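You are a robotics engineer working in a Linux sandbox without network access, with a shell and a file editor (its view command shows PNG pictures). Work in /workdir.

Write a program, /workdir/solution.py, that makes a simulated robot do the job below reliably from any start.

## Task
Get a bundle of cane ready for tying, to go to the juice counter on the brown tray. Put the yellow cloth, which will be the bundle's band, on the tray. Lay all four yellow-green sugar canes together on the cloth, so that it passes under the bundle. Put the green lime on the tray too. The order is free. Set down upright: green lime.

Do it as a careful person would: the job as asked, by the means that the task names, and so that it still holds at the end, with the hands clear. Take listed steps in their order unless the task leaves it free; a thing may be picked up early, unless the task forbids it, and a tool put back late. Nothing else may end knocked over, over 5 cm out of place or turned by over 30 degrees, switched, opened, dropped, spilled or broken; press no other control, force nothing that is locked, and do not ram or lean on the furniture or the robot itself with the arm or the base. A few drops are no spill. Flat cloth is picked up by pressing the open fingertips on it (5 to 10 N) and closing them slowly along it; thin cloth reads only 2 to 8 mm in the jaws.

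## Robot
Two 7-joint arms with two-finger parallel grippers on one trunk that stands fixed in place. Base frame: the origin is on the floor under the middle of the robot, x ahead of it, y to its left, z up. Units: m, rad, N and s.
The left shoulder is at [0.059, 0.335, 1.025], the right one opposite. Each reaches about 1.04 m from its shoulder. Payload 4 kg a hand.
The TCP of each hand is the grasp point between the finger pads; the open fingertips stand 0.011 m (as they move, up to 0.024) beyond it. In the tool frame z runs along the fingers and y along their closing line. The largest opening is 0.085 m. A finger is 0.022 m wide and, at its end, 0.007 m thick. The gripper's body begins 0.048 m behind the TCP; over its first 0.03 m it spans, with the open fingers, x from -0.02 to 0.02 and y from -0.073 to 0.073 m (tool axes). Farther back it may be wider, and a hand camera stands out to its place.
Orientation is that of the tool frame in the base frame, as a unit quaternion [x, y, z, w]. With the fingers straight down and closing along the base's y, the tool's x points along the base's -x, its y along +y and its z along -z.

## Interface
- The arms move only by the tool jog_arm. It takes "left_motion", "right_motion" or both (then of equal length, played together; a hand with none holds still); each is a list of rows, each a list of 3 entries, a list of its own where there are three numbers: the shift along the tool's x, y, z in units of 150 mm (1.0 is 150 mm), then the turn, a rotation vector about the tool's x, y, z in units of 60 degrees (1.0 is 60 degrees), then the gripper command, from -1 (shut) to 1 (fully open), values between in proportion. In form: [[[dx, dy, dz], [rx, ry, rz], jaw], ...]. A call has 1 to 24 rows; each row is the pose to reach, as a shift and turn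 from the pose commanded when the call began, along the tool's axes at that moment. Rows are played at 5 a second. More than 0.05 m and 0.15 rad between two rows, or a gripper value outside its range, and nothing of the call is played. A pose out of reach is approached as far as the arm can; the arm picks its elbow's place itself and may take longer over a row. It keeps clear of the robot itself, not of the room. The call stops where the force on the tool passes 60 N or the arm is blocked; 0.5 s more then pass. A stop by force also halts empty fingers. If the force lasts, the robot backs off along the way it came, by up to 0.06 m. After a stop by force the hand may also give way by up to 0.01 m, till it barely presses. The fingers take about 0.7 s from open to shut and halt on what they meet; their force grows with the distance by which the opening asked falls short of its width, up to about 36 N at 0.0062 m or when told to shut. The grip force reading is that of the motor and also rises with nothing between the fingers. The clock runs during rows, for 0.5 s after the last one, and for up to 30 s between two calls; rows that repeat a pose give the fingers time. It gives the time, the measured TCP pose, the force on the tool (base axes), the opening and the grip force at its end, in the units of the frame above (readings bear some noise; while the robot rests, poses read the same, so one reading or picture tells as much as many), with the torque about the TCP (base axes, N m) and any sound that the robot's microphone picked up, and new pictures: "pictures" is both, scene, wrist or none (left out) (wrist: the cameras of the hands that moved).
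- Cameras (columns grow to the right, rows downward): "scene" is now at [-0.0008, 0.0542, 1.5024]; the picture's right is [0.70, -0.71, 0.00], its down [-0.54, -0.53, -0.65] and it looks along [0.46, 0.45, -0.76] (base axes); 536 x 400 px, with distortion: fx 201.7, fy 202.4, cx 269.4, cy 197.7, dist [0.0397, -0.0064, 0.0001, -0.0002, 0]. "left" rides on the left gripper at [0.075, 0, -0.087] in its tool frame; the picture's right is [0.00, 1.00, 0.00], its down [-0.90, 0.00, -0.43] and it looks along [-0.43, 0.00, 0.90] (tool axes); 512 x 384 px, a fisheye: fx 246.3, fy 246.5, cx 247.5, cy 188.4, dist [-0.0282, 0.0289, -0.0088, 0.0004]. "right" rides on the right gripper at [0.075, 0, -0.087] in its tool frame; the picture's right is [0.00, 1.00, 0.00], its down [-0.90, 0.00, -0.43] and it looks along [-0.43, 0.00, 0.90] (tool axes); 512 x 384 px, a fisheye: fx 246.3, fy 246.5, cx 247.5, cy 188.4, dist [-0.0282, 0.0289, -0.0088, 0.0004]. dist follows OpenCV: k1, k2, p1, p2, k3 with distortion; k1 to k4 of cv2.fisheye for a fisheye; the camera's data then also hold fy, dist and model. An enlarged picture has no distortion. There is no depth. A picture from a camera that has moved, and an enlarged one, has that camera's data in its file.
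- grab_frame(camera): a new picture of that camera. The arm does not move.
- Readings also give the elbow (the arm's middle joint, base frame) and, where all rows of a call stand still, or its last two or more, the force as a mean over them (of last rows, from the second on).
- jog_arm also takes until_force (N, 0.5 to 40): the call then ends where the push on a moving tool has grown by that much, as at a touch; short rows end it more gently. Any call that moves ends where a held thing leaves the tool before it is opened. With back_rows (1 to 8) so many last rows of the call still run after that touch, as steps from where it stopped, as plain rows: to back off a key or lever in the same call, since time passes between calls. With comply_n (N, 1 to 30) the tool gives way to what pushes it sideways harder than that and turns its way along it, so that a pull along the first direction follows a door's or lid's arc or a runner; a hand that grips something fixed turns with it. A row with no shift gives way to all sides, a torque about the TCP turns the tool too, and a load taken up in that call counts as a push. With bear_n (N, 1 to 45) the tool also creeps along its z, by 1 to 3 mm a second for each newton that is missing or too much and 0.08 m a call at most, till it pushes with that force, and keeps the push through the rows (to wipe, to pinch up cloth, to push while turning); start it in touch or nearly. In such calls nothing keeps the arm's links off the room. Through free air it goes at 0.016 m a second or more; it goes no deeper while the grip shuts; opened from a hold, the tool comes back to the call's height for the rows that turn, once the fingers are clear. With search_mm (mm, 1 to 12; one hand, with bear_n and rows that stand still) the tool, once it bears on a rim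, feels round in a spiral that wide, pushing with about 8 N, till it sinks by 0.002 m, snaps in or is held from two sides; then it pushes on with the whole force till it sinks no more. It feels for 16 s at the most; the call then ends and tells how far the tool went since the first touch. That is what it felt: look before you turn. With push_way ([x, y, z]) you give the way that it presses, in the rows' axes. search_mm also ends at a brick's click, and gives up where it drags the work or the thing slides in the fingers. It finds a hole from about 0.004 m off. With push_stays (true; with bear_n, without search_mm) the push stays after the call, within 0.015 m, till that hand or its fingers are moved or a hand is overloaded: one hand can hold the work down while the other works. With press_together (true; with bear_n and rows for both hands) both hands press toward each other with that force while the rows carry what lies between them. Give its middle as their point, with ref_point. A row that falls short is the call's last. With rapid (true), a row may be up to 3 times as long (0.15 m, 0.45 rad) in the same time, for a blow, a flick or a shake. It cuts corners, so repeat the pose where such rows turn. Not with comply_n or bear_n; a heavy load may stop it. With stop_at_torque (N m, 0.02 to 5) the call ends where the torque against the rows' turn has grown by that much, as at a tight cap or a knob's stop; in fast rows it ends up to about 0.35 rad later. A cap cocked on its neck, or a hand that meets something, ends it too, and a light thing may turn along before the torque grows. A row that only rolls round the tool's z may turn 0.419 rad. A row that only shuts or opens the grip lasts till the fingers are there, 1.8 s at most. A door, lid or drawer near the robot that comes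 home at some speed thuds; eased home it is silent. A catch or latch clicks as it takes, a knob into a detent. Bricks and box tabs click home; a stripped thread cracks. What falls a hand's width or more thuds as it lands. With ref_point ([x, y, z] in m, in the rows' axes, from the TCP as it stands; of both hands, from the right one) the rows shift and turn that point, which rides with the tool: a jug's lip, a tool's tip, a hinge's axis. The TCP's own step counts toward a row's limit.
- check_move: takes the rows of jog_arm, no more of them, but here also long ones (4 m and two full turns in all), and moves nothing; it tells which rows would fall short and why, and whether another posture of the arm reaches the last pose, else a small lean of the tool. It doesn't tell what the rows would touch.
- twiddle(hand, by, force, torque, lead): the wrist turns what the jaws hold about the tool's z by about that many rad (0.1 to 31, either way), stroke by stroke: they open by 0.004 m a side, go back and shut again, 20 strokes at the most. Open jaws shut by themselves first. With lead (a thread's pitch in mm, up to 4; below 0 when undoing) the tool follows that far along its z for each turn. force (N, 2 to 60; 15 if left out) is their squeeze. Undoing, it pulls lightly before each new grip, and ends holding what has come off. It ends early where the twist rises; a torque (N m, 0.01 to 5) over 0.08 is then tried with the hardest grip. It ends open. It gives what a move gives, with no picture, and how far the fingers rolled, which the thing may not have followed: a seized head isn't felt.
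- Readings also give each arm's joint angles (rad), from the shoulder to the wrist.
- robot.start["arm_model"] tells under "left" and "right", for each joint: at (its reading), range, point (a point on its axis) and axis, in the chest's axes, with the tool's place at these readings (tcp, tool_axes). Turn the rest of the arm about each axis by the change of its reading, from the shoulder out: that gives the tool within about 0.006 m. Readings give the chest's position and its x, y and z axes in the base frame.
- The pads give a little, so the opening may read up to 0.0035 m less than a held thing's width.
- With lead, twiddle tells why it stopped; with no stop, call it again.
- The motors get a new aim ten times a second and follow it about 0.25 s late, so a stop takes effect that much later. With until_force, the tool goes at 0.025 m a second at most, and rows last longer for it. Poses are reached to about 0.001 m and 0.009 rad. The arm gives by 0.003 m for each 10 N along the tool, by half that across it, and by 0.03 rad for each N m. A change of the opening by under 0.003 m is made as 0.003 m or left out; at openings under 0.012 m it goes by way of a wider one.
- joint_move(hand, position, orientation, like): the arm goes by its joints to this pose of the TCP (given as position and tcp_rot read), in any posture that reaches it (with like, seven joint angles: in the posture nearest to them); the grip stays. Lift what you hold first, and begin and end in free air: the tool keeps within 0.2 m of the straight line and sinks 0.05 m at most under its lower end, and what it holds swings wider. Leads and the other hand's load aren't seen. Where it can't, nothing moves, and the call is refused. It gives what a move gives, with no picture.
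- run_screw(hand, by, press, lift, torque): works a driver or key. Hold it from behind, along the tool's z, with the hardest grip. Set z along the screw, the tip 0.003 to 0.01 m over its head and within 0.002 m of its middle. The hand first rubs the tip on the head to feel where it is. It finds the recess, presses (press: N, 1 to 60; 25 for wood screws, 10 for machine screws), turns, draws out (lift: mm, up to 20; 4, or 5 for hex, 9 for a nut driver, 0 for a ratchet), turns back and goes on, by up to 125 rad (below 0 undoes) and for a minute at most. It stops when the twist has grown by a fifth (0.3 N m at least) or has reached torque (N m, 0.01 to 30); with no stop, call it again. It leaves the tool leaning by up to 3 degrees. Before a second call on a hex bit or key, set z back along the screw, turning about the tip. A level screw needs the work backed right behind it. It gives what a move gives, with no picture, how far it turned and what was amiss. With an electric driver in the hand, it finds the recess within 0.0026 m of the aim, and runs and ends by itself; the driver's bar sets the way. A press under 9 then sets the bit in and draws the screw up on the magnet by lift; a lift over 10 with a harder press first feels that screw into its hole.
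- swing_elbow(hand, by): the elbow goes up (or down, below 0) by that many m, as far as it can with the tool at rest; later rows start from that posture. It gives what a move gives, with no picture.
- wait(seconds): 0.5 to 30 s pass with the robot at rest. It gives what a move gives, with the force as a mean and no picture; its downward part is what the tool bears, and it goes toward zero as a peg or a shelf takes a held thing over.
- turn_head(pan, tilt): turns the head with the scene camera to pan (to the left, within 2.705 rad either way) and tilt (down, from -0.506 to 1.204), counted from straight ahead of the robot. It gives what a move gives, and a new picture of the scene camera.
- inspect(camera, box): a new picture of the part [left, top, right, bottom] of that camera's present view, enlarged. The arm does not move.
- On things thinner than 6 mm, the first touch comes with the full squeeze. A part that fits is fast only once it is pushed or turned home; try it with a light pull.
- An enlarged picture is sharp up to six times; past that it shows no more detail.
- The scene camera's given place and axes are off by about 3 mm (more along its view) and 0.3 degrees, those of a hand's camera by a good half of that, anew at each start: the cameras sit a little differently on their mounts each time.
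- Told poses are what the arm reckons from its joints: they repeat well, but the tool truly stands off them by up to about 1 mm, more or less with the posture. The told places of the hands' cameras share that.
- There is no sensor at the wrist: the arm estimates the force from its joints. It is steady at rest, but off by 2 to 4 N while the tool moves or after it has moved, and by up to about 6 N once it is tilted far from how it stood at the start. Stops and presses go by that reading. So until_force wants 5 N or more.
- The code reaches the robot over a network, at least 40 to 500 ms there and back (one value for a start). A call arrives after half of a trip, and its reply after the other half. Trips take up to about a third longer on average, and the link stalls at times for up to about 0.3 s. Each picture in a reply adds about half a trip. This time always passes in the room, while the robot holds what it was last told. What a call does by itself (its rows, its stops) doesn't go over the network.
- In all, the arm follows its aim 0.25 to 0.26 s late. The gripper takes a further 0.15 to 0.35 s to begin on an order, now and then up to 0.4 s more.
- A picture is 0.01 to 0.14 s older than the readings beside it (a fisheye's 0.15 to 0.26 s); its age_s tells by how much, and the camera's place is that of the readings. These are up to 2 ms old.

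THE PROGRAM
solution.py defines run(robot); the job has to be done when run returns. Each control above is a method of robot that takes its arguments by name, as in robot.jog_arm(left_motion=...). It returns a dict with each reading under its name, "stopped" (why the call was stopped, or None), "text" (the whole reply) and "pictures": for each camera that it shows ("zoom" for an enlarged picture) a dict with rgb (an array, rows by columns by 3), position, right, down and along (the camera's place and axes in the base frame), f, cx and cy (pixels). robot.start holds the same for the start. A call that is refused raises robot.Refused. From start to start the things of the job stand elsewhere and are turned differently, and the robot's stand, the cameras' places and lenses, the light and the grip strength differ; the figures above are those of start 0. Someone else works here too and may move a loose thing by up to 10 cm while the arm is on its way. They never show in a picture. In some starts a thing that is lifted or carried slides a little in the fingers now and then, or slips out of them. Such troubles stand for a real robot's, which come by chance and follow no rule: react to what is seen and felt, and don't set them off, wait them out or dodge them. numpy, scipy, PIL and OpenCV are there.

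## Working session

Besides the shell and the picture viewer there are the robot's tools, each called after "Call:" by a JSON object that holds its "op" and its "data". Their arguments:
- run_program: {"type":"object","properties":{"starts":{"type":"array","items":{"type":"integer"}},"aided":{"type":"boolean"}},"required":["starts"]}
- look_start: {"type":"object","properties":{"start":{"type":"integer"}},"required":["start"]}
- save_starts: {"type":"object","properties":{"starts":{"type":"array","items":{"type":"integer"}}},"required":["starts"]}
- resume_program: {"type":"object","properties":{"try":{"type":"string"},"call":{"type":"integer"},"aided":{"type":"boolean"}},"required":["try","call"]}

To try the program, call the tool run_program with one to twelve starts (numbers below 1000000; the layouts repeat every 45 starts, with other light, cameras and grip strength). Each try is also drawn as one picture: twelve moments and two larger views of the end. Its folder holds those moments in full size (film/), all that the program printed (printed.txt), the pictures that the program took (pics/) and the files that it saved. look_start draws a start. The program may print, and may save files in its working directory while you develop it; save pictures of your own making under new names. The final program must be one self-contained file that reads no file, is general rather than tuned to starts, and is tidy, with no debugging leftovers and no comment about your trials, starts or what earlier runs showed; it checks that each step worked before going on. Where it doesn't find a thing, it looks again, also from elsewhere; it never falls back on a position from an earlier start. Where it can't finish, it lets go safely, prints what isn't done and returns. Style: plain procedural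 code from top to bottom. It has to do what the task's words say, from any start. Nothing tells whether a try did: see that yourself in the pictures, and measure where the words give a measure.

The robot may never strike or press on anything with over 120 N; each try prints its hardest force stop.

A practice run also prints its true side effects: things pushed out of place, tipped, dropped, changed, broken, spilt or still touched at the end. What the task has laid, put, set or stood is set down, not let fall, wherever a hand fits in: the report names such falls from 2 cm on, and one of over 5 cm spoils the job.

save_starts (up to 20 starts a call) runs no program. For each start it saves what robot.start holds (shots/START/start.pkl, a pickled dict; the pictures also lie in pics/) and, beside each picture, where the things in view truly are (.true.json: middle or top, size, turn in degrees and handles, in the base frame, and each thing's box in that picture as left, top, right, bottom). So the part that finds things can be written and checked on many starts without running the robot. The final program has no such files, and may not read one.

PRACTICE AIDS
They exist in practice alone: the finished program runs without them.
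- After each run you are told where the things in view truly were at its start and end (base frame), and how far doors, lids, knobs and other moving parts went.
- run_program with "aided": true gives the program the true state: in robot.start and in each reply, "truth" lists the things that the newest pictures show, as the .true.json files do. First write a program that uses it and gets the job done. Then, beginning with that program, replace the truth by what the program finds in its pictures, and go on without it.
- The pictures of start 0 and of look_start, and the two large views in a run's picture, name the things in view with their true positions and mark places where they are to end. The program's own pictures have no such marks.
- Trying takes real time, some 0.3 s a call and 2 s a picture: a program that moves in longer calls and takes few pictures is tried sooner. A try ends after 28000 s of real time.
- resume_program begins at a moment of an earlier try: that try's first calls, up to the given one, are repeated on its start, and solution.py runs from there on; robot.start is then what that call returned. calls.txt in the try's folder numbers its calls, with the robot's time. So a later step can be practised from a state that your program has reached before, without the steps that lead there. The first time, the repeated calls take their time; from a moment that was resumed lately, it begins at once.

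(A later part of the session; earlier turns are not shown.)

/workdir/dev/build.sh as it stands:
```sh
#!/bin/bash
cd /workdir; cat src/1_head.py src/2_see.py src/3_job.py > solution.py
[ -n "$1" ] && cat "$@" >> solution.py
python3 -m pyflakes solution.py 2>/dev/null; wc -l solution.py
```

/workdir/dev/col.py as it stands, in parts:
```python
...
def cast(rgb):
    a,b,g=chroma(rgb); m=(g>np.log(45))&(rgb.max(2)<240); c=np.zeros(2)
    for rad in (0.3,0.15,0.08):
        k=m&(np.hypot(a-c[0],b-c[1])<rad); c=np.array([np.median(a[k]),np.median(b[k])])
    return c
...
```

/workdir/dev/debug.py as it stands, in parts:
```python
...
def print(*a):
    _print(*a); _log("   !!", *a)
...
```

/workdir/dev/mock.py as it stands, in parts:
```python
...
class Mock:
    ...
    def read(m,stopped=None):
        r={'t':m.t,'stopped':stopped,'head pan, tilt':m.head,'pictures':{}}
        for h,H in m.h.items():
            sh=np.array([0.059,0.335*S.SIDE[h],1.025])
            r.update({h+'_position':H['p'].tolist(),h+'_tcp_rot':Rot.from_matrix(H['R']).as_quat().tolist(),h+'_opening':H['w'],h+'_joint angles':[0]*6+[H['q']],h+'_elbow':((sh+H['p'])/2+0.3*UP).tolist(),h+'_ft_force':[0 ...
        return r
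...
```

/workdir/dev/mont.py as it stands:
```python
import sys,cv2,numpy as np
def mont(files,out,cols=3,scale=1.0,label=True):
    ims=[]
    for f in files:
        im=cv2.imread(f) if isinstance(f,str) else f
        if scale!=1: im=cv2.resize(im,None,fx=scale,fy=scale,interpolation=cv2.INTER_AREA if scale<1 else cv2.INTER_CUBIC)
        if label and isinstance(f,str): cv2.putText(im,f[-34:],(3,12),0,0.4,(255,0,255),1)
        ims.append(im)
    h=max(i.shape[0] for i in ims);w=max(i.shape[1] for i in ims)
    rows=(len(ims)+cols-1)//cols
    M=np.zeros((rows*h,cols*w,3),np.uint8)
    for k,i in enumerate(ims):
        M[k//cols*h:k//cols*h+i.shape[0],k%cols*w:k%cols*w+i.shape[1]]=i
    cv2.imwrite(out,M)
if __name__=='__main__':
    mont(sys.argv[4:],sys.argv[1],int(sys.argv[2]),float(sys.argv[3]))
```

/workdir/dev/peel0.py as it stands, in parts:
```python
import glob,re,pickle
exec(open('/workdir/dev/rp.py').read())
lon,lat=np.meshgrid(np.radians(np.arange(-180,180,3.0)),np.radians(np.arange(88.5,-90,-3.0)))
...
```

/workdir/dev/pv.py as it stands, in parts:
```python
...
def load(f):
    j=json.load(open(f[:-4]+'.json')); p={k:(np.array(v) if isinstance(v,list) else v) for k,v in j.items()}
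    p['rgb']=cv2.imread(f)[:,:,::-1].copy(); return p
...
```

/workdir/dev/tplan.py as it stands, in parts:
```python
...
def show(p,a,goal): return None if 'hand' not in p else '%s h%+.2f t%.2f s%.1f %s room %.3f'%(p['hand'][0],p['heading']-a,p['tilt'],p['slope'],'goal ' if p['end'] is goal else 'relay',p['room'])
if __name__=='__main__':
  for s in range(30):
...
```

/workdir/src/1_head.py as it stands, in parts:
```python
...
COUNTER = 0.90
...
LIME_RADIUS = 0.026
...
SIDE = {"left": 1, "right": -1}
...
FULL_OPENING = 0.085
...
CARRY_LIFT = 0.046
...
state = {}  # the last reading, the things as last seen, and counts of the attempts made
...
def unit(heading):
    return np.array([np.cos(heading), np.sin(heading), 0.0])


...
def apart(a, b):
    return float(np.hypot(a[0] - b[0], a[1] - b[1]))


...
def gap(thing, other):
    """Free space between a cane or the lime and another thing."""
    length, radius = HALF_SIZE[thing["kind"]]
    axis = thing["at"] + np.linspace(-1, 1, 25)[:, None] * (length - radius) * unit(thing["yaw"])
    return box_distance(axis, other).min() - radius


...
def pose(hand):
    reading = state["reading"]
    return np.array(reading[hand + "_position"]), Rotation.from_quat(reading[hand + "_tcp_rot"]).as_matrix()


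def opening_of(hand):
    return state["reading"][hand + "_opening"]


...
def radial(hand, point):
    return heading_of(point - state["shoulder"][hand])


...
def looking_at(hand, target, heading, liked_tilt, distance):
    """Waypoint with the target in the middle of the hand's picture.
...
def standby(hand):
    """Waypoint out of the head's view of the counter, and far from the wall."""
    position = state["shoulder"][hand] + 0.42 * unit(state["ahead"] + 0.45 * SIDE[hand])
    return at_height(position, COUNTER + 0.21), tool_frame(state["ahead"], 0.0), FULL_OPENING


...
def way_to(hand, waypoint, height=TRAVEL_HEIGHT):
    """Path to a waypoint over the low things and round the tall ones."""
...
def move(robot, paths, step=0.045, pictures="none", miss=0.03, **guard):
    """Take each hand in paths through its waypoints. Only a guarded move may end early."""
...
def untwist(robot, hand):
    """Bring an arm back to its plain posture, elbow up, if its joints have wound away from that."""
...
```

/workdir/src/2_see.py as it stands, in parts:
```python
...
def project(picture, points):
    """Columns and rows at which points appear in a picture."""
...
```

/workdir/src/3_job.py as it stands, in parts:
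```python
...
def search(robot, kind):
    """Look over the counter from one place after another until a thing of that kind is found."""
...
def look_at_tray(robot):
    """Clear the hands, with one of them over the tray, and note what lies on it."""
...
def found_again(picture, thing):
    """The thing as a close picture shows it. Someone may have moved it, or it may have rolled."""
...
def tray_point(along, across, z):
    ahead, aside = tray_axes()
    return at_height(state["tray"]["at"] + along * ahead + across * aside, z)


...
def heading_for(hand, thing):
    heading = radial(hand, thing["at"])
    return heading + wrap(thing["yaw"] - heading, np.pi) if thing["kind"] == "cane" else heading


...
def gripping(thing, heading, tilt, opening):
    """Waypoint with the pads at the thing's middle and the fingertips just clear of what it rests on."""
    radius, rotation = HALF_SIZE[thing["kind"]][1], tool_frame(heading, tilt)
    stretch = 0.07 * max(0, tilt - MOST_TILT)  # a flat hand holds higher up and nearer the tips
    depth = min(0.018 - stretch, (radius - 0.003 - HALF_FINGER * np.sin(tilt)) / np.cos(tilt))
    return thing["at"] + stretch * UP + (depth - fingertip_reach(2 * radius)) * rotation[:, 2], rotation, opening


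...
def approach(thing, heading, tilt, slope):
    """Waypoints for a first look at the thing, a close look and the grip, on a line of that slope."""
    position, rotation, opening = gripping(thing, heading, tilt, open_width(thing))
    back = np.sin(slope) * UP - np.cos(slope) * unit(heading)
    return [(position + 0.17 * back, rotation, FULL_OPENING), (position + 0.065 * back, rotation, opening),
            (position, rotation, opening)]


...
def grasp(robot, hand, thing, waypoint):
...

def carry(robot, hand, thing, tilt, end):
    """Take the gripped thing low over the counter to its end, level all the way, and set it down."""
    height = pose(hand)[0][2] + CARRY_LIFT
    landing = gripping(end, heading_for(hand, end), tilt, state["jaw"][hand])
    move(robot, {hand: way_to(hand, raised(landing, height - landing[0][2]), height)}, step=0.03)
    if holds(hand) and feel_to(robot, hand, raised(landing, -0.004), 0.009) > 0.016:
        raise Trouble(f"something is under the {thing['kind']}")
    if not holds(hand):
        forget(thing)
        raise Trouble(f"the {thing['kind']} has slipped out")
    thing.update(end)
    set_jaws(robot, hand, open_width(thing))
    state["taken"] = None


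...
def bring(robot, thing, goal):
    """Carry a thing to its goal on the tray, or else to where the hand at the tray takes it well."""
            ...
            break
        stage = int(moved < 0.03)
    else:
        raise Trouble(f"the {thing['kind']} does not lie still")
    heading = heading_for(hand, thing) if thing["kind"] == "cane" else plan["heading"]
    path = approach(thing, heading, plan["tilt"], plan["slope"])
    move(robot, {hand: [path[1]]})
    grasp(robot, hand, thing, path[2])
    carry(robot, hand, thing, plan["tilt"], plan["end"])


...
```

```bash
cd /workdir && python3 - <<'E'
import json,glob
f=glob.glob('shots/*/pics/*scene.true.json')[0]
for t in json.load(open(f)) if isinstance(json.load(open(f)),list) else json.load(open(f))['things']:
    if 'lime' in t['name']: print(t)
E
ls runs/024_start94 runs/024_start94/pics runs/025_start94/pics; cat dev/e8.py; cat dev/e9.py; cat dev/pv.py; ls dev; grep -h " L\[" runs/023_start94/log.txt runs/029_start90/log.txt | grep -o "L\[[^]]*\] y\S* t\S*"
```

```text
{'name': 'green lime', 'centre': [0.95, 0.126, 0.926], 'size': [0.052, 0.052, 0.052], 'yaw': 107.0, 'tilt': 0, 'foot_top_z': [0.9, 0.952], 'box': [257, 158, 269, 171]}
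runs/024_start94:
calls.txt
film
film.png
pics
printed.txt
solution.py
z0.png
z1.png
z2.png
z3.png
z4.png

runs/024_start94/pics:
063_left.json
063_left.png
064_left.json
064_left.png
065_left.json
065_left.png
066_zoom.json
066_zoom.png
067_left.json
067_left.png
069_zoom.json
069_zoom.png
070_left.json
070_left.png
071_zoom.json
071_zoom.png
072_left.json
072_left.png
074_zoom.json
074_zoom.png
075_left.json
075_left.png
076_zoom.json
076_zoom.png

runs/025_start94/pics:
064_left.json
064_left.png
065_left.json
065_left.png
067_zoom.json
067_zoom.png
068_left.json
068_left.png
069_zoom.json
069_zoom.png
070_left.json
070_left.png
071_zoom.json
071_zoom.png
073_left.json
073_left.png
074_zoom.json
074_zoom.png
075_left.json
075_left.png
077_zoom.json
077_zoom.png

def _init(robot):
    start = robot.start
    shoulders = {"left": np.array([0.059, 0.335, 1.025]), "right": np.array([0.059, -0.335, 1.025])}
    state.update(reading=start, shoulder=shoulders, ahead=0.0, cast={}, jaw=dict.fromkeys(SIDE, FULL_OPENING), fixtures=[], bottle=None, tray=None)
def _q(tag, h="right"):
    r = state["reading"]; print(tag, r["t"], np.round(r[h + "_position"], 3), np.round(r[h + "_joint angles"], 2), np.round(r[h + "_elbow"], 2), r.get("stopped"))
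def _jm(robot, h, wp, like, tag):
    try:
        state["reading"] = robot.joint_move(hand=h, position=wp[0].tolist(), like=like, orientation=Rotation.from_matrix(wp[1]).as_quat().tolist()); _q(tag); return True
    except robot.Refused as e:
        print(tag, "refused", e); return False
def run(robot):
    _init(robot); _q("start"); h = "right"
    move(robot, {h: way_to(h, standby(h))}, miss=np.inf); _q("standby")
    wp = standby(h); like = [-SIDE[h] * radial(h, wrist_of(*wp[:2])), 0.5, 0, 1.4, 0, 1.0, 0]
    print(like)
    if _jm(robot, h, wp, like, "plain"): return
    for i in range(4):
        state["reading"] = robot.swing_elbow(hand=h, by=0.3); _q("swing")
        print(state["reading"]["text"][:200])
        if _jm(robot, h, wp, like, "plain"): return

def run(robot):
    start = robot.start
    state.update(reading=start, jaw=dict.fromkeys(SIDE, FULL_OPENING))
    h = "left"
    def show(r, tag):
        L = [t for t in r.get("truth", []) if t["name"] == "green lime"]
        print(tag, r.get("t"), r.get(h + "_position"), r.get(h + "_ft_force"), L and (L[0]["centre"], L[0]["yaw"], L[0]["tilt"]))
        return L and np.array(L[0]["centre"])
    c0 = show(robot.grab_frame(camera=h), "start")
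    p, R = pose(h)
    for i in range(1, 8):
        r = state["reading"] = robot.jog_arm(left_motion=[jog_row(pose(h), (p - 0.015 * i * UP, R, 0.068))], pictures="wrist")
        c = show(r, "step")
        if len(c) and np.linalg.norm(c - c0) > 0.002:
            break
    for i in range(6):
        show(robot.grab_frame(camera=h), "after")
import json,cv2,numpy as np
def load(f):
    j=json.load(open(f[:-4]+'.json')); p={k:(np.array(v) if isinstance(v,list) else v) for k,v in j.items()}
    p['rgb']=cv2.imread(f)[:,:,::-1].copy(); return p
def project(pic,P):
    d=np.asarray(P,float)-pic['position']
    x,y,z=d@pic['right'],d@pic['down'],d@pic['along']
    k=pic.get('dist'); f=pic['f']; fy=pic.get('fy',f)
    if pic.get('model')=='fisheye':
        r=np.hypot(x,y)+1e-12; t=np.arctan2(r,z); t2=t*t
        s=t*(1+t2*(k[0]+t2*(k[1]+t2*(k[2]+t2*k[3]))))/r; a,b=x*s,y*s; ok=t<1.2
    else:
        zz=np.maximum(z,1e-6); a,b=x/zz,y/zz; r2=a*a+b*b; ok=(z>0)&(r2<3.2)
        if k is not None and len(k):
            s=1+r2*(k[0]+r2*(k[1]+r2*k[4])); a,b=a*s,b*s
    return np.where(ok,f*a+pic['cx'],-1e4),np.where(ok,fy*b+pic['cy'],-1e4)
build.sh
cloth_only.py
cloth_var.py
col.py
debug.py
e1.py
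e2.py
e3.py
e4.py
e5.py
e6.py
e7.py
e8.py
e9.py
faults.py
gm.py
gm2.py
last.sh
lib.py
mock.py
mock0.py
mont.py
open.py
peel0.py
pv.py
rp.py
solution_009.py
solution_026.py
solution_032.py
t15.py
tab.py
tab2.py
tc.py
td.py
tf.py
tfar.py
tp.py
tplan.py
tw.py
L[0.898, 0.088, 0.926] y-49.0 t0
L[0.929, 0.182, 0.923] y-31.0 t77
L[0.773, 0.421, 0.927] y-15.0 t76
L[0.82, 0.568, 0.926] y142.0 t0
L[0.53, 0.528, 0.926] y164.0 t0
L[0.556, 0.458, 0.923] y178.0 t110
L[0.166, 0.826, 0.927] y-117.0 t110
```

```bash
cd /workdir && python3 dev/mont.py /tmp/m.png 5 0.6 runs/024_start94/pics/*zoom.png runs/025_start94/pics/*zoom.png && python3 -c "
from PIL import Image; print(Image.open('/tmp/m.png').size)"
```

```text
(1535, 614)
```

View /tmp/m.png

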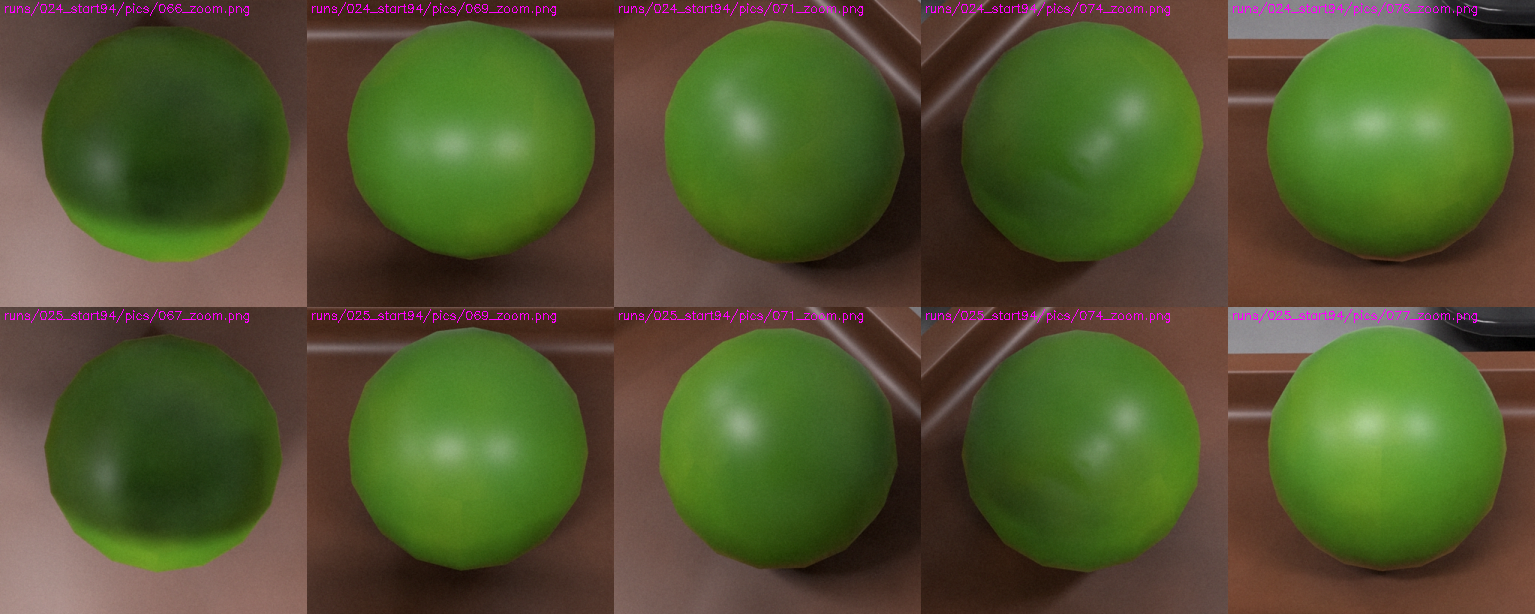

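```bash
cd /workdir && ls -la /tmp/peel.pkl; nproc; cat > dev/peel1.py <<'E'
import pickle,numpy as np,cv2
V=pickle.load(open('/tmp/peel.pkl','rb'))
def val(rgb,cast):
    l=(rgb*np.exp([-cast[0],0,-cast[1]])/255)**2.2
    return (l[...,0]-l[...,2])/np.maximum(l[...,1]-l[...,2],1e-4)
S=np.array([np.where(v['cos']>0.5,val(v['rgb'],v['cast']),np.nan) for v in V])
M=np.nanmedian(S,0); n=np.isfinite(S).sum(0); print(len(V),n[::5].min(1),n[::5].max(1))
lon,lat=np.meshgrid(np.radians(np.arange(-180,180,3.0)),np.radians(np.arange(88.5,-90,-3.0)))
def look(N):
    u=(np.degrees(np.arctan2(N[...,1],N[...,0]))+180)/3; v=(88.5-np.degrees(np.arcsin(N[...,2]/np.linalg.norm(N,axis=-1))))/3
    return cv2.remap(np.nan_to_num(M,nan=0.15).astype(np.float32),u.astype(np.float32),np.clip(v,0,59).astype(np.float32),cv2.INTER_LINEAR,borderMode=cv2.BORDER_WRAP)
def col(a): return cv2.applyColorMap(np.clip((a-0.18)/0.3*255,0,255).astype(np.uint8),cv2.COLORMAP_VIRIDIS)
a,b=np.meshgrid(np.linspace(-1,1,200),np.linspace(1,-1,200)); o=np.ones_like(a)
faces=[np.dstack(f) for f in ((o,a,b),(-a,o,b),(-o,-a,b),(a,-o,b),(a,b,o))]
img=np.vstack([cv2.resize(col(np.nan_to_num(M,nan=0.15)),(1000,500)),np.hstack([col(look(f)) for f in faces])])
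cv2.imwrite('/tmp/m.png',img)
E
python3 dev/peel1.py
```

```text
-rw-r--r-- 1 agent agent 29484621 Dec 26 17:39 /tmp/peel.pkl
2
93 [90 83 75 61  9  1  0  0  0  0  0  0] [91 93 91 79 28 16 10  3  0  0  0  0]/workdir/dev/peel1.py:7: RuntimeWarning: All-NaN slice encountered
  M=np.nanmedian(S,0); n=np.isfinite(S).sum(0); print(len(V),n[::5].min(1),n[::5].max(1))
```

View /tmp/m.png

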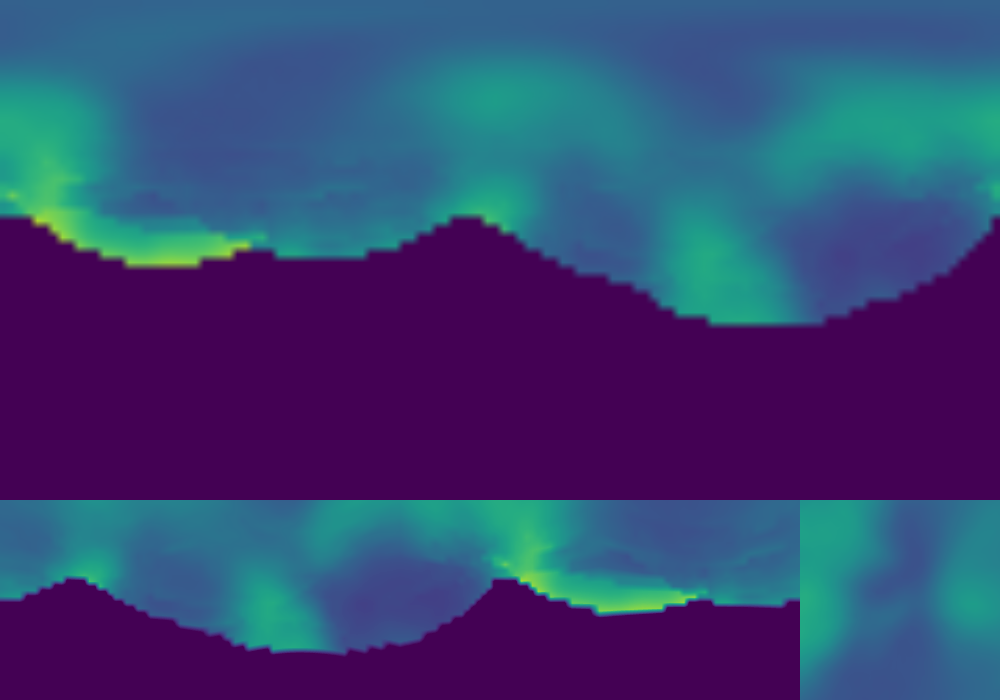

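```bash
cd /workdir && python3 - <<'E'
import pickle,glob
s=pickle.load(open(glob.glob('shots/*/start.pkl')[0],'rb')); print(s['arm_model']['left']['range'])
E
tail -3 runs/032_start184/calls.txt; cat > dev/e10.py <<'E'

import pickle as _pk, os as _os
def turning_place(lime):
    places = [dict(lime, at=tray_point(-0.03, across, COUNTER + LIME_RADIUS)) for across in np.arange(-0.6, -0.25, 0.02)]
    return min(((hand, place) for hand in SIDE for place in places if gap(place, state["tray"]) > 0.08),
               key=lambda option: abs(apart(option[1]["at"], state["shoulder"][option[0]]) - 0.6))
def _truth():
    return [t for t in state["reading"].get("truth", []) if t["name"] == "green lime"]
def _views(robot, hand, data, tag):
    for turn, tilt in ((0.7, 1.0), (-0.7, 1.0), (0, 0.3)):
        lime = state["lime"]
        P = look(robot, hand, looking_at(hand, lime["at"], radial(hand, lime["at"]) + turn, tilt, 0.22))
        lime = found_again(P, lime)
        data.append(dict(tag=tag, pic={k: v for k, v in P.items() if k != "smooth"}, lime={k: v for k, v in lime.items() if k != "cells"}, truth=_truth(), view=(turn, tilt)))
    print(tag, np.round(lime["at"], 3), [(t["centre"], t["yaw"], t["tilt"]) for t in _truth()], np.round(state["reading"][hand + "_joint angles"], 1))
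def run(robot):
    start = robot.start
    shoulders = {hand: np.add(start["chest position"], start["arm_model"][hand]["point"][1]) for hand in SIDE}
    state.update(reading=start, shoulder=shoulders, ahead=start["head pan, tilt"][0], cast={},
                 jaw=dict.fromkeys(SIDE, FULL_OPENING), taken=None, placer=None, axis=None, lime_end=None,
                 tray=None, cloth=None, lime=None, bottle=None, canes=[], fixtures=[],
                 line_ups=0, slides=0, corrections=0, misses=0, troubles=0)
    search(robot, "fixtures"); look_at_tray(robot)
    data = []; rng = np.random.default_rng(int(abs(start["t"]) * 10))
    _views(robot, state["placer"], data, "tray")
    hand, place = turning_place(state["lime"]); print(hand, place["at"])
    bring(robot, state["lime"], place)
    move(robot, {h: way_to(h, standby(h)) for h in SIDE})
    try:
        for i in range(22):
            _views(robot, hand, data, i)
            lime = state["lime"]; heading, angle = rng.uniform(-np.pi, np.pi), rng.choice([1.15, 1.15, 1.15, 0.8, 0.6])
            path = approach(lime, heading, 0.0, np.pi / 2)
            move(robot, {hand: way_to(hand, path[1])})
            grasp(robot, hand, lime, path[2]); R1 = pose(hand)[1]; w = opening_of(hand); q = np.round(state["reading"][hand + "_joint angles"], 1)
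            carry(robot, hand, lime, angle, place); R2 = pose(hand)[1]
            data.append(dict(turn=R2 @ R1.T)); print("  turned", round(heading, 2), angle, w, q, np.round(state["reading"][hand + "_joint angles"], 1))
            _pk.dump(data, open("data.pkl", "wb"))
            untwist(robot, hand)
    except Trouble as e:
        print("trouble", e)
    _pk.dump(data, open("data.pkl", "wb"))
E
sh dev/build.sh dev/e10.py
```

```text
[[-3.05433, 3.05433], [-2.19911, 2.19911], [-3.05433, 3.05433], [0.03491, 2.53073], [-3.05433, 3.05433], [-2.04204, 2.04204], [-3.05433, 3.05433]]
115 297.4 s jog_arm
116 299.8 s jog_arm
117 303.0 s jog_arm
1313 solution.py
```

Call:
{"op": "resume_program", "data": {"try": "032_start184", "call": 117, "aided": true}}

```text
start 184: the program ran to its end; ended at 468 s after 59 calls; force stops 0; side effects: lime1 tipped; lime1 is still touched; picture: runs/033_start184/film.png
truly, at the start (base frame, m): yellow wiping cloth middle [0.647, -0.002, 0.901], its own corners [[0.536, 0.113, 0.901], [0.531, -0.105, 0.902], [0.751, -0.112, 0.901], [0.756, 0.106, 0.902]], 100% lying open; tray1 top [0.623, 0.347, 0.904], turned -90.0 degrees; sugar cane middle [0.75, -0.16, 0.914], turned -90.0 degrees; sugar cane middle [0.75, -0.225, 0.914], turned -90.0 degrees; sugar cane middle [0.75, -0.29, 0.914], turned -90.0 degrees; sugar cane middle [0.75, -0.35, 0.914], turned -90.0 degrees; green lime middle [0.898, 0.088, 0.926], turned -49.0 degrees; serving tray middle [0.623, 0.347, 0.909], turned -90.0 degrees
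truly, at the end (base frame, m): yellow wiping cloth middle [0.584, 0.344, 0.905], its own corners [[0.467, 0.438, 0.905], [0.473, 0.251, 0.906], [0.693, 0.253, 0.905], [0.683, 0.444, 0.906]], 91% lying open; tray1 top [0.623, 0.347, 0.904], turned -90.0 degrees; sugar cane middle [0.584, 0.387, 0.919], turned -89.0 degrees; sugar cane middle [0.585, 0.358, 0.919], turned -89.0 degrees; sugar cane middle [0.587, 0.329, 0.919], turned -89.0 degrees; sugar cane middle [0.589, 0.3, 0.919], turned -89.0 degrees; green lime middle [0.598, 0.063, 0.96], turned 12.0 degrees; serving tray middle [0.623, 0.347, 0.909], turned -90.0 degrees; kitchen scale tare button middle [0.869, 0.265, 0.919], slid to -0.0 (shut 0.0, open 0.002); vegetable bench top drawer middle [0.666, 0.35, 0.717], slid to 0.0 (shut 0.0, open 0.432); spray bottle middle [0.995, 0.05, 1.035], turned -90.0 degrees; spray bottle trigger middle [0.995, 0.087, 1.125], turned to -0.0 degrees (shut 0.0, open 20.0); kitchen scale middle [0.955, 0.32, 0.909], turned -90.0 degrees
truly, parts that move: vegetable bench top drawer slides from 0 (shut) to 432 (open) mm: 0 at the start, 0 to 0 on the way, 0 at the end; spray bottle trigger turns from 0 (shut) to 20 (open) degrees: -0 at the start, -0 to -0 on the way, -0 at the end; salad spinner crank turns from 0 (shut) to 360 (open) degrees: 0 at the start, 0 to 0 on the way, 0 at the end; vegetable bench middle drawer slides from 0 (shut) to 432 (open) mm: 0 at the start, 0 to 0 on the way, 0 at the end; sanitiser dispenser button slides from 0 (shut) to 4 (open) mm: -0 at the start, -0 to -0 on the way, -0 at the end; salad spinner basket turns from 0 (shut) to 360 (open) degrees: 0 at the start, 0 to 0 on the way, 0 at the end; kitchen scale tare button slides from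 0 (shut) to 2 (open) mm: -0 at the start, -0 to -0 on the way, -0 at the end; salad spinner lid turns from 0 (shut) to 85 (open) degrees: -0 at the start, -0 to -0 on the way, -0 at the end
tray [0.767 0.424 0.93 ] [([0.768, 0.424, 0.93], -25.0, 0)] [-0.4  1.  -1.1  0.7  0.9  1.5 -0.3]
left [0.59825827 0.06672312 0.926     ]
0 [0.599 0.066 0.926] [([0.6, 0.065, 0.926], -58.0, 0)] [-0.1  0.8 -1.3  1.3  0.9  1.3 -0.6]
  turned -0.0 0.6 0.048 [ 0.1  1.  -1.1  1.   0.8  1.5 -0.9] [-0.2  0.8 -1.1  1.8  1.4  0.7 -1.1]
1 [0.568 0.075 0.926] [([0.568, 0.075, 0.923], -118.0, 110)] [ 0.   0.5 -0.7  1.4  0.4  1.1 -0.3]
  turned -0.91 0.6 0.0488 [ 0.1  0.8 -0.7  1.2  0.5  1.3  0.1] [ 0.2  0.5 -0.4  1.8  0.7  0.3 -0.7]
2 [0.584 0.075 0.926] [([0.585, 0.074, 0.924], -133.0, 147)] [ 0.   0.5 -0.7  1.4  0.4  1.1 -0.3]
  turned 2.05 1.15 0.0464 [ 0.4  0.7 -0.1  1.1  0.1  1.3 -2.6] [ 1.   0.7  0.8  2.3  0.3 -1.  -0.6]
the left arm keeps its posture: it found no way there; nothing moved
3 [0.602 0.073 0.926] [([0.604, 0.072, 0.924], 100.0, 147)] [ 1.1  0.8  1.5  1.4  2.1 -1.5 -2.4]
trouble something is under the lime
```

```bash
cd /workdir && python3 - <<'E'
p='src/3_job.py'; s=open(p).read()
s=s.replace('''def carry(robot, hand, thing, tilt, end):
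    """Take the gripped thing low over the counter to its end, level all the way, and set it down."""
    height = pose(hand)[0][2] + CARRY_LIFT
    landing = gripping(end, heading_for(hand, end), tilt, state["jaw"][hand])
''','''def carry(robot, hand, thing, end, heading, tilt):
    """Take the gripped thing low over the counter to its end, and set it down with that heading and tilt."""
    height = pose(hand)[0][2] + CARRY_LIFT
    landing = gripping(end, heading, tilt, state["jaw"][hand])
''')
s=s.replace('''    carry(robot, hand, thing, plan["tilt"], plan["end"])''','''    carry(robot, hand, thing, plan["end"], heading_for(hand, plan["end"]), plan["tilt"])''')
open(p,'w').write(s)
p='dev/faults.py'; s=open(p).read()
s=s.replace('thing, tilt, end)','thing, end, heading, tilt)'); open(p,'w').write(s)
p='dev/e10.py'; s=open(p).read()
s=s.replace("carry(robot, hand, lime, angle, place)","carry(robot, hand, lime, place, radial(hand, place['at']) + (1.0 if i % 4 < 2 else -1.0), angle)").replace("gap(place, state[\"tray\"]) > 0.08","gap(place, state[\"tray\"]) > 0.13")
open(p,'w').write(s)
E
cp runs/033_start184/data.pkl /tmp/d033.pkl; sh dev/build.sh dev/e10.py
```

```text
1313 solution.py
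```

Call:
{"op": "resume_program", "data": {"try": "032_start184", "call": 117, "aided": true}}

```text
start 184: the program ran to its end; ended at 1114 s after 264 calls; force stops 0; side effects: lime1 tipped; picture: runs/034_start184/film.png
truly, at the start (base frame, m): yellow wiping cloth middle [0.647, -0.002, 0.901], its own corners [[0.536, 0.113, 0.901], [0.531, -0.105, 0.902], [0.751, -0.112, 0.901], [0.756, 0.106, 0.902]], 100% lying open; tray1 top [0.623, 0.347, 0.904], turned -90.0 degrees; sugar cane middle [0.75, -0.16, 0.914], turned -90.0 degrees; sugar cane middle [0.75, -0.225, 0.914], turned -90.0 degrees; sugar cane middle [0.75, -0.29, 0.914], turned -90.0 degrees; sugar cane middle [0.75, -0.35, 0.914], turned -90.0 degrees; green lime middle [0.898, 0.088, 0.926], turned -49.0 degrees; serving tray middle [0.623, 0.347, 0.909], turned -90.0 degrees
truly, at the end (base frame, m): yellow wiping cloth middle [0.584, 0.344, 0.905], its own corners [[0.467, 0.438, 0.905], [0.473, 0.251, 0.906], [0.693, 0.253, 0.905], [0.683, 0.444, 0.906]], 91% lying open; tray1 top [0.623, 0.347, 0.904], turned -90.0 degrees; sugar cane middle [0.584, 0.387, 0.919], turned -89.0 degrees; sugar cane middle [0.585, 0.358, 0.919], turned -89.0 degrees; sugar cane middle [0.587, 0.329, 0.919], turned -89.0 degrees; sugar cane middle [0.589, 0.3, 0.919], turned -89.0 degrees; green lime middle [0.593, -0.073, 0.923], turned -159.0 degrees; washed lettuce middle [0.595, 0.73, 0.93], turned -109.0 degrees; side plate middle [0.595, 0.73, 0.91], turned 27.0 degrees; serving tray middle [0.623, 0.347, 0.909], turned -90.0 degrees
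truly, parts that move: kitchen scale tare button slides from 0 (shut) to 2 (open) mm: -0 at the start, -0 to -0 on the way, -0 at the end; vegetable bench top drawer slides from 0 (shut) to 432 (open) mm: 0 at the start, 0 to 0 on the way, 0 at the end; salad spinner crank turns from 0 (shut) to 360 (open) degrees: 0 at the start, 0 to 0 on the way, 0 at the end; spray bottle trigger turns from 0 (shut) to 20 (open) degrees: -0 at the start, -0 to -0 on the way, -0 at the end; salad spinner basket turns from 0 (shut) to 360 (open) degrees: 0 at the start, 0 to 0 on the way, 0 at the end; salad spinner lid turns from 0 (shut) to 85 (open) degrees: -0 at the start, -0 to -0 on the way, -0 at the end
0.8 0.0452 [ 0.8  0.9  0.9  1.1 -0.6  1.4 -2.3] [-0.1  0.7 -0.2  1.6 -0.9  0.9  1.9]
10 [ 0.604 -0.065  0.926] [([0.604, -0.064, 0.923], 177.0, 110)] [ 1.1  1.   1.7  1.3 -1.2  1.6  0.8]
  turned -2.49 0.8 0.0501 [ 0.9  1.1  1.5  1.1 -1.1  1.7 -2.4] [ 1.5  1.2  1.5  1.6 -0.7  0.8 -0.7]
11 [ 0.598 -0.073  0.926] [([0.598, -0.072, 0.923], -73.0, 76)] [ 0.7  0.5  0.3  1.4 -0.2  1.1  0.1]
  turned 2.24 0.6 0.0516 [ 0.4  0.8 -0.1  1.1  0.   1.3  1.8] [ 1.2  0.8  0.9  1.5 -0.1  0.8 -1.1]
12 [ 0.604 -0.069  0.926] [([0.603, -0.068, 0.923], 133.0, 76)] [-0.1  0.7 -1.1  1.3  0.7  1.2 -0.5]
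  turned -2.2 0.6 0.0456 [ 0.3  0.8 -0.4  1.   0.3  1.3 -2.8] [-0.5  1.2 -1.5  1.4  0.9  1.   0.6]
13 [ 0.596 -0.069  0.926] [([0.596, -0.067, 0.925], -4.0, 46)] [ 0.8  0.5  0.6  1.4 -0.3  1.1  0.3]
  turned -1.66 1.15 0.0476 [ 0.9  0.9  0.9  1.1 -0.7  1.4 -1.7] [-0.1  0.8 -0.   1.6 -1.4  1.2  2.4]
14 [ 0.595 -0.07   0.926] [([0.593, -0.069, 0.923], 160.0, 110)] [ 0.7  0.4  0.3  1.4 -0.2  1.1  0.2]
  turned 3.12 0.6 0.0512 [ 0.3  0.8 -0.2  1.1  0.2  1.3  2.6] [ 1.2  0.8  0.9  1.5 -0.1  0.8 -1.1]
15 [ 0.602 -0.07   0.926] [([0.602, -0.068, 0.923], -46.0, 110)] [-0.1  0.7 -1.1  1.3  0.7  1.2 -0.5]
  turned -0.44 1.15 0.0501 [ 0.1  0.9 -0.7  1.   0.6  1.4 -1.2] [ 0.8  0.9 -0.3  1.6  1.5  1.4 -2.5]
16 [ 0.605 -0.078  0.926] [([0.605, -0.077, 0.923], -96.0, 76)] [-0.1  0.6 -1.   1.3  0.6  1.2 -0.4]
  turned -0.4 1.15 0.0497 [ 0.1  0.9 -0.7  1.   0.5  1.4 -1.1] [-0.7  1.6 -1.6  1.6  0.7  0.7  0.9]
17 [ 0.599 -0.077  0.926] [([0.598, -0.076, 0.925], -71.0, 46)] [ 0.7  0.5  0.3  1.4 -0.2  1.1  0.2]
  turned -2.95 1.15 0.0468 [ 0.3  0.8 -0.3  1.1  0.2  1.3  2.8] [-0.4  0.9 -0.5  1.6 -1.   0.9  2.3]
18 [ 0.598 -0.061  0.926] [([0.597, -0.06, 0.926], -164.0, 0)] [-0.   0.6 -0.9  1.3  0.6  1.2 -0.4]
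  turned -1.61 1.15 0.0468 [ 0.3  0.8 -0.4  1.   0.3  1.3 -2.2] [ 0.9  0.8 -0.1  1.6  1.4  1.2 -2.4]
19 [ 0.598 -0.07   0.926] [([0.597, -0.069, 0.923], -117.0, 76)] [ 0.8  0.5  0.5  1.4 -0.3  1.1  0.2]
  turned -3.12 0.6 0.0491 [ 0.4  0.8 -0.1  1.1  0.1  1.3  2.7] [ 1.3  0.9  1.1  1.5 -0.3  0.8 -0.9]
20 [ 0.593 -0.102  0.926] [([0.592, -0.101, 0.923], -42.0, 110)] [ 0.6  0.4  0.3  1.4 -0.1  1.   0.1]
  turned 1.67 0.6 0.046 [ 0.4  0.7 -0.   1.2  0.   1.2  1.2] [-0.   0.7 -0.3  1.5 -0.5  0.9  1.6]
21 [ 0.598 -0.072  0.926] [([0.597, -0.071, 0.924], -77.0, 147)] [ 0.9  0.5  0.7  1.4 -0.4  1.1  0.3]
  turned -1.57 1.15 0.048 [ 0.9  0.9  1.   1.1 -0.8  1.5 -1.6] [ 0.   0.8  0.2  1.7 -1.4  1.3  2.5]
```

```bash
cd /workdir; head -24 runs/034_start184/printed.txt; cat > dev/peel2.py <<'E'
import pickle,sys
exec(open('/workdir/dev/rp.py').read())
def load(f):
    D=pickle.load(open(f,'rb')); S=[]; cur=None
    for d in D:
        if 'turn' in d: S[-1]['turn']=d['turn']; continue
        if not S or S[-1]['tag']!=d['tag']: S.append(dict(tag=d['tag'],views=[]))
        S[-1]['views'].append(d); S[-1]['truth']=d['truth'][0] if d['truth'] else S[-1].get('truth')
    return S
def fib(n):
    i=np.arange(n)+0.5; z=1-2*i/n; a=np.pi*(1+5**0.5)*i; r=np.sqrt(1-z*z); return np.column_stack([r*np.cos(a),r*np.sin(a),z])
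def sample(P,c,W,R=0.0245,sig=0.002):
    pts=c+R*W; s=P['position']-pts; D=np.linalg.norm(s,axis=-1); cos=np.sum(s*W,-1)/D
    u,v=(a.astype(np.float32).reshape(-1,1) for a in project(P,pts))
    rgb=cv2.remap(cv2.GaussianBlur(P['rgb'].astype(np.float32),(0,0),sig*P['f']/D.mean()),u,v,cv2.INTER_LINEAR).reshape(*W.shape)
    l=(rgb*np.exp([-P['cast'][0],0,-P['cast'][1]])/255)**2.2
    return (l[...,0]-l[...,2])/np.maximum(l[...,1]-l[...,2],1e-4),cos,rgb
def col(a): return cv2.applyColorMap(np.clip((a-0.18)/0.3*255,0,255).astype(np.uint8),cv2.COLORMAP_VIRIDIS)
if __name__=='__main__':
    S=load(sys.argv[1]); rows=[]
    a,b=np.meshgrid(np.linspace(-1,1,110),np.linspace(1,-1,110)); r=np.hypot(a,b)*np.radians(110); 
    W=np.dstack([np.sin(r)*a/np.hypot(a,b),np.sin(r)*b/np.hypot(a,b),np.cos(r)])
    for s in S[:16]:
        t=[]
        for v in s['views']:
            val,cos,rgb=sample(v['pic'],v['lime']['at'],W); im=col(val); im[cos<0.3]=0; t.append(im)
        t=np.hstack(t); cv2.putText(t,str(s['truth']['tilt']),(0,12),0,0.45,(255,255,255)); rows.append(t)
    cv2.imwrite('/tmp/m.png',np.hstack([np.vstack(rows[i::4]) for i in range(4)]))
E
python3 dev/peel2.py runs/034_start184/data.pkl
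```

```text
tray [0.767 0.424 0.93 ] [([0.768, 0.424, 0.93], -25.0, 0)] [-0.4  1.  -1.1  0.7  0.9  1.5 -0.3]
right [ 0.5988755  -0.07271227  0.926     ]
0 [ 0.601 -0.076  0.926] [([0.601, -0.075, 0.926], -69.0, 0)] [ 0.8  0.5  0.5  1.4 -0.3  1.1  0.2]
  turned -0.0 0.6 0.0456 [ 0.7  0.8  0.6  1.1 -0.4  1.4 -0.2] [ 0.2  0.7  0.   1.5 -0.8  1.   1.7]
1 [ 0.595 -0.104  0.926] [([0.594, -0.103, 0.923], -15.0, 110)] [ 1.   0.5  0.9  1.4 -0.5  1.1  0.4]
  turned -0.91 0.6 0.0501 [ 0.9  0.9  1.1  1.2 -0.8  1.5 -0.8] [ 0.4  0.7  0.4  1.5 -1.   1.1  1.9]
2 [ 0.601 -0.081  0.926] [([0.601, -0.08, 0.923], 155.0, 76)] [ 1.1  0.6  1.2  1.4 -0.7  1.2  0.5]
  turned 2.05 1.15 0.052 [ 0.8  0.8  0.7  1.1 -0.5  1.4  1.9] [ 1.6  1.6  1.7  1.7 -0.9  0.8 -0.8]
3 [ 0.597 -0.069  0.926] [([0.596, -0.068, 0.923], 126.0, 76)] [ 0.8  0.5  0.6  1.4 -0.3  1.1  0.2]
  turned 1.35 1.15 0.0491 [ 0.6  0.8  0.3  1.1 -0.2  1.3  1. ] [ 1.6  1.3  1.4  1.7 -0.2  0.6 -1.3]
4 [ 0.604 -0.084  0.926] [([0.603, -0.083, 0.923], 47.0, 110)] [ 0.7  0.5  0.5  1.4 -0.3  1.1  0.2]
  turned 2.76 1.15 0.0501 [ 0.4  0.8  0.   1.1 -0.   1.3  2.3] [-0.2  0.9 -0.3  1.6 -1.2  1.   2.4]
5 [ 0.6   -0.066  0.926] [([0.599, -0.065, 0.923], -69.0, 76)] [ 0.8  0.5  0.6  1.4 -0.3  1.1  0.2]
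  turned -0.78 0.8 0.0516 [ 0.8  0.9  0.8  1.1 -0.6  1.4 -0.9] [ 0.1  0.7 -0.   1.6 -1.   1.   2. ]
6 [ 0.595 -0.069  0.926] [([0.594, -0.068, 0.923], 49.0, 76)] [ 0.9  0.5  0.8  1.4 -0.4  1.1  0.3]
  turned -2.12 1.15 0.0508 [ 0.9  1.   1.2  1.1 -0.9  1.5 -2. ] [ 1.6  1.3  1.4  1.7 -0.3  0.6 -1.2]
7 [ 0.594 -0.074  0.926] [([0.593, -0.074, 0.923], 144.0, 76)] [ 0.6  0.4  0.3  1.4 -0.2  1.1  0.1]
  turned -2.17 0.8 0.0456 [ 0.8  0.8  0.8  1.1 -0.6  1.4 -2.3] [ 1.3  0.8  0.9  1.6  0.2  0.7 -1.4]
8 [ 0.632 -0.095  0.926] [([0.632, -0.094, 0.923], -134.0, 110)] [-0.2  0.8 -1.2  1.2  0.8  1.3 -0.5]
  turned -0.3 0.6 0.0464 [ 0.1  1.  -0.9  0.9  0.8  1.5 -1.1] [-0.5  1.2 -1.5  1.5  0.9  1.   0.5]
9 [ 0.595 -0.071  0.926] [([0.595, -0.069, 0.923], -16.0, 76)] [ 0.7  0.5  0.3  1.4 -0.2  1.1  0.1]
  turned -2.21 0.8 0.0452 [ 0.8  0.9  0.9  1.1 -0.6  1.4 -2.3] [-0.1  0.7 -0.2  1.6 -0.9  0.9  1.9]
10 [ 0.604 -0.065  0.926] [([0.604, -0.064, 0.923], 177.0, 110)] [ 1.1  1.   1.7  1.3 -1.2  1.6  0.8]
  turned -2.49 0.8 0.0501 [ 0.9  1.1  1.5  1.1 -1.1  1.7 -2.4] [ 1.5  1.2  1.5  1.6 -0.7  0.8 -0.7]
```

View /tmp/m.png

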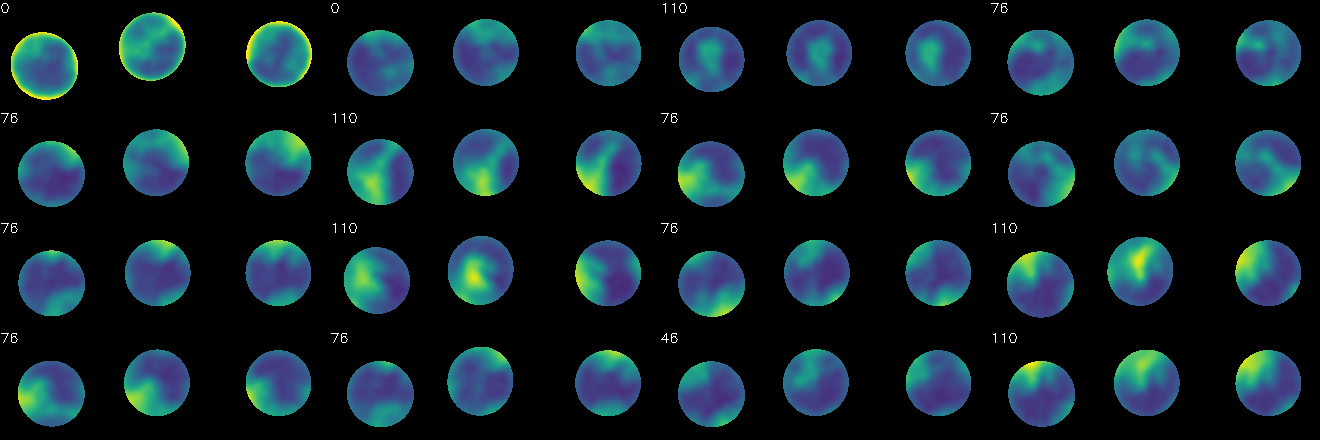

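```bash
cd /workdir && cat > dev/peel3.py <<'E'
import sys; sys.path.insert(0,'dev')
from peel2 import *
from scipy.optimize import minimize
S=load('runs/034_start184/data.pkl')+load('/tmp/d033.pkl')
W=fib(1500)
for s in S:
    num=den=0
    for v in s['views']:
        val,cos,_=sample(v['pic'],v['lime']['at'],W); w=np.clip(cos-0.45,0,0.3); num=num+w*val; den=den+w
    ok=den>0.05; s['W']=W[ok]; s['val']=num[ok]/den[ok]; s['w']=np.minimum(den[ok],0.3)
    if s['tag']=='tray': s['w']=s['w']*0.0+1e-3
G=fib(4000)
from scipy.spatial import cKDTree
T=cKDTree(G)
def build(SS,sig=0.08):
    B=np.vstack([s['W']@s['R'] for s in SS]); v=np.concatenate([s['val'] for s in SS]); w=np.concatenate([s['w'] for s in SS])
    K=np.exp((G@B.T-1)/sig**2)*w; d=K.sum(1); return (K@v)/(d+1e-9),d
def at(M,d,B):
    dist,i=T.query(B,4); k=np.exp(-(dist/0.05)**2)+1e-9; return (M[i]*k).sum(1)/k.sum(1),d[i].min(1)
def cost(M,d,s,R):
    m,dd=at(M,d,s['W']@R); w=s['w']*np.minimum(dd/0.3,1); e=m-s['val']
    return (np.sum(w*e*e)+0.04**2*0.15*s['w'].sum())/(w.sum()+0.15*s['w'].sum())
def family(t):
    out=[]
    for az in np.radians(np.arange(0,360,2.0)):
        for k in (0,):
            R=Rotation.from_euler('ZYZ',[az,np.radians(t['tilt']),0]).as_matrix()
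            n=unit(np.radians(t['yaw'])+np.pi/2); x=np.cross(n,R[:,2]); 
            if np.linalg.norm(x)<1e-6: continue
            x/=np.linalg.norm(x); x*=np.sign(x@unit(np.radians(t['yaw'])))
            out.append(np.column_stack([x,np.cross(R[:,2],x),R[:,2]]))
    return out
def ang(A,B): return np.degrees(Rotation.from_matrix(A@B.T).magnitude())
done=[]
for s in S:
    if s['truth']['tilt']==0: s['R']=Rotation.from_euler('z',s['truth']['yaw'],degrees=True).as_matrix(); done.append(s)
for it in range(4):
  for i,s in enumerate(S):
    if s['truth']['tilt']==0: continue
    M,d=build([x for x in S if 'R' in x and x is not s])
    pred=S[i-1]['turn']@S[i-1]['R']
    Fm=family(s['truth']); c=np.array([cost(M,d,s,R) for R in Fm]); a=np.array([ang(R,pred) for R in Fm])
    k=np.argmin(c+(1e-5*a if it==0 else 0)); s['R']=Fm[k]
    if it==3:
        r=minimize(lambda x:cost(M,d,s,Rotation.from_rotvec(x).as_matrix()@s['R']),np.zeros(3),method='Nelder-Mead',options=dict(initial_simplex=np.vstack([np.zeros(3),0.1*np.eye(3)]),xatol=0.005,fatol=1e-7))
        print(s['tag'],s['truth']['tilt'],'rms %.3f free %.3f moved %.0f  from pred %.0f (min %.0f)'%(c[k]**.5,r.fun**.5,np.degrees(np.linalg.norm(r.x)),a[k],a.min()))
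M,d=build(S); pickle.dump((G,M,d,[s['R'] for s in S]),open('/tmp/map.pkl','wb'))
lon,lat=np.meshgrid(np.radians(np.arange(-180,180,1.0)),np.radians(np.arange(89.5,-90,-1.0)))
N=np.dstack([np.cos(lat)*np.cos(lon),np.cos(lat)*np.sin(lon),np.sin(lat)]).reshape(-1,3)
m,dd=at(M,d,N); im=col(m.reshape(lon.shape)); im[dd.reshape(lon.shape)<0.1]=0
cv2.imwrite('/tmp/m.png',cv2.resize(im,None,fx=3,fy=3))
E
time python3 dev/peel3.py
```

```text
1 110 rms 0.017 free 0.017 moved 1  from pred 75 (min 75)
2 76 rms 0.017 free 0.017 moved 1  from pred 27 (min 14)
3 76 rms 0.016 free 0.016 moved 1  from pred 20 (min 5)
4 110 rms 0.017 free 0.017 moved 1  from pred 20 (min 19)
5 76 rms 0.016 free 0.016 moved 2  from pred 7 (min 1)
6 76 rms 0.017 free 0.017 moved 3  from pred 10 (min 10)
7 76 rms 0.016 free 0.016 moved 1  from pred 25 (min 13)
8 110 rms 0.017 free 0.017 moved 2  from pred 80 (min 80)
9 76 rms 0.017 free 0.016 moved 6  from pred 3 (min 3)
10 110 rms 0.018 free 0.017 moved 2  from pred 23 (min 12)
11 76 rms 0.016 free 0.016 moved 2  from pred 7 (min 7)
12 76 rms 0.016 free 0.015 moved 3  from pred 13 (min 12)
13 46 rms 0.017 free 0.016 moved 3  from pred 4 (min 3)
14 110 rms 0.016 free 0.015 moved 4  from pred 13 (min 6)
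15 110 rms 0.018 free 0.017 moved 3  from pred 14 (min 10)
16 76 rms 0.017 free 0.017 moved 3  from pred 11 (min 9)
17 46 rms 0.017 free 0.016 moved 1  from pred 15 (min 3)
19 76 rms 0.016 free 0.016 moved 2  from pred 10 (min 10)
20 110 rms 0.017 free 0.017 moved 1  from pred 65 (min 65)
21 147 rms 0.018 free 0.017 moved 3  from pred 5 (min 5)
1 110 rms 0.019 free 0.019 moved 4  from pred 76 (min 76)
2 147 rms 0.018 free 0.017 moved 2  from pred 38 (min 21)
3 147 rms 0.022 free 0.019 moved 5  from pred 20 (min 14)
real	0m39.341s
user	0m52.294s
sys	0m10.934s
```

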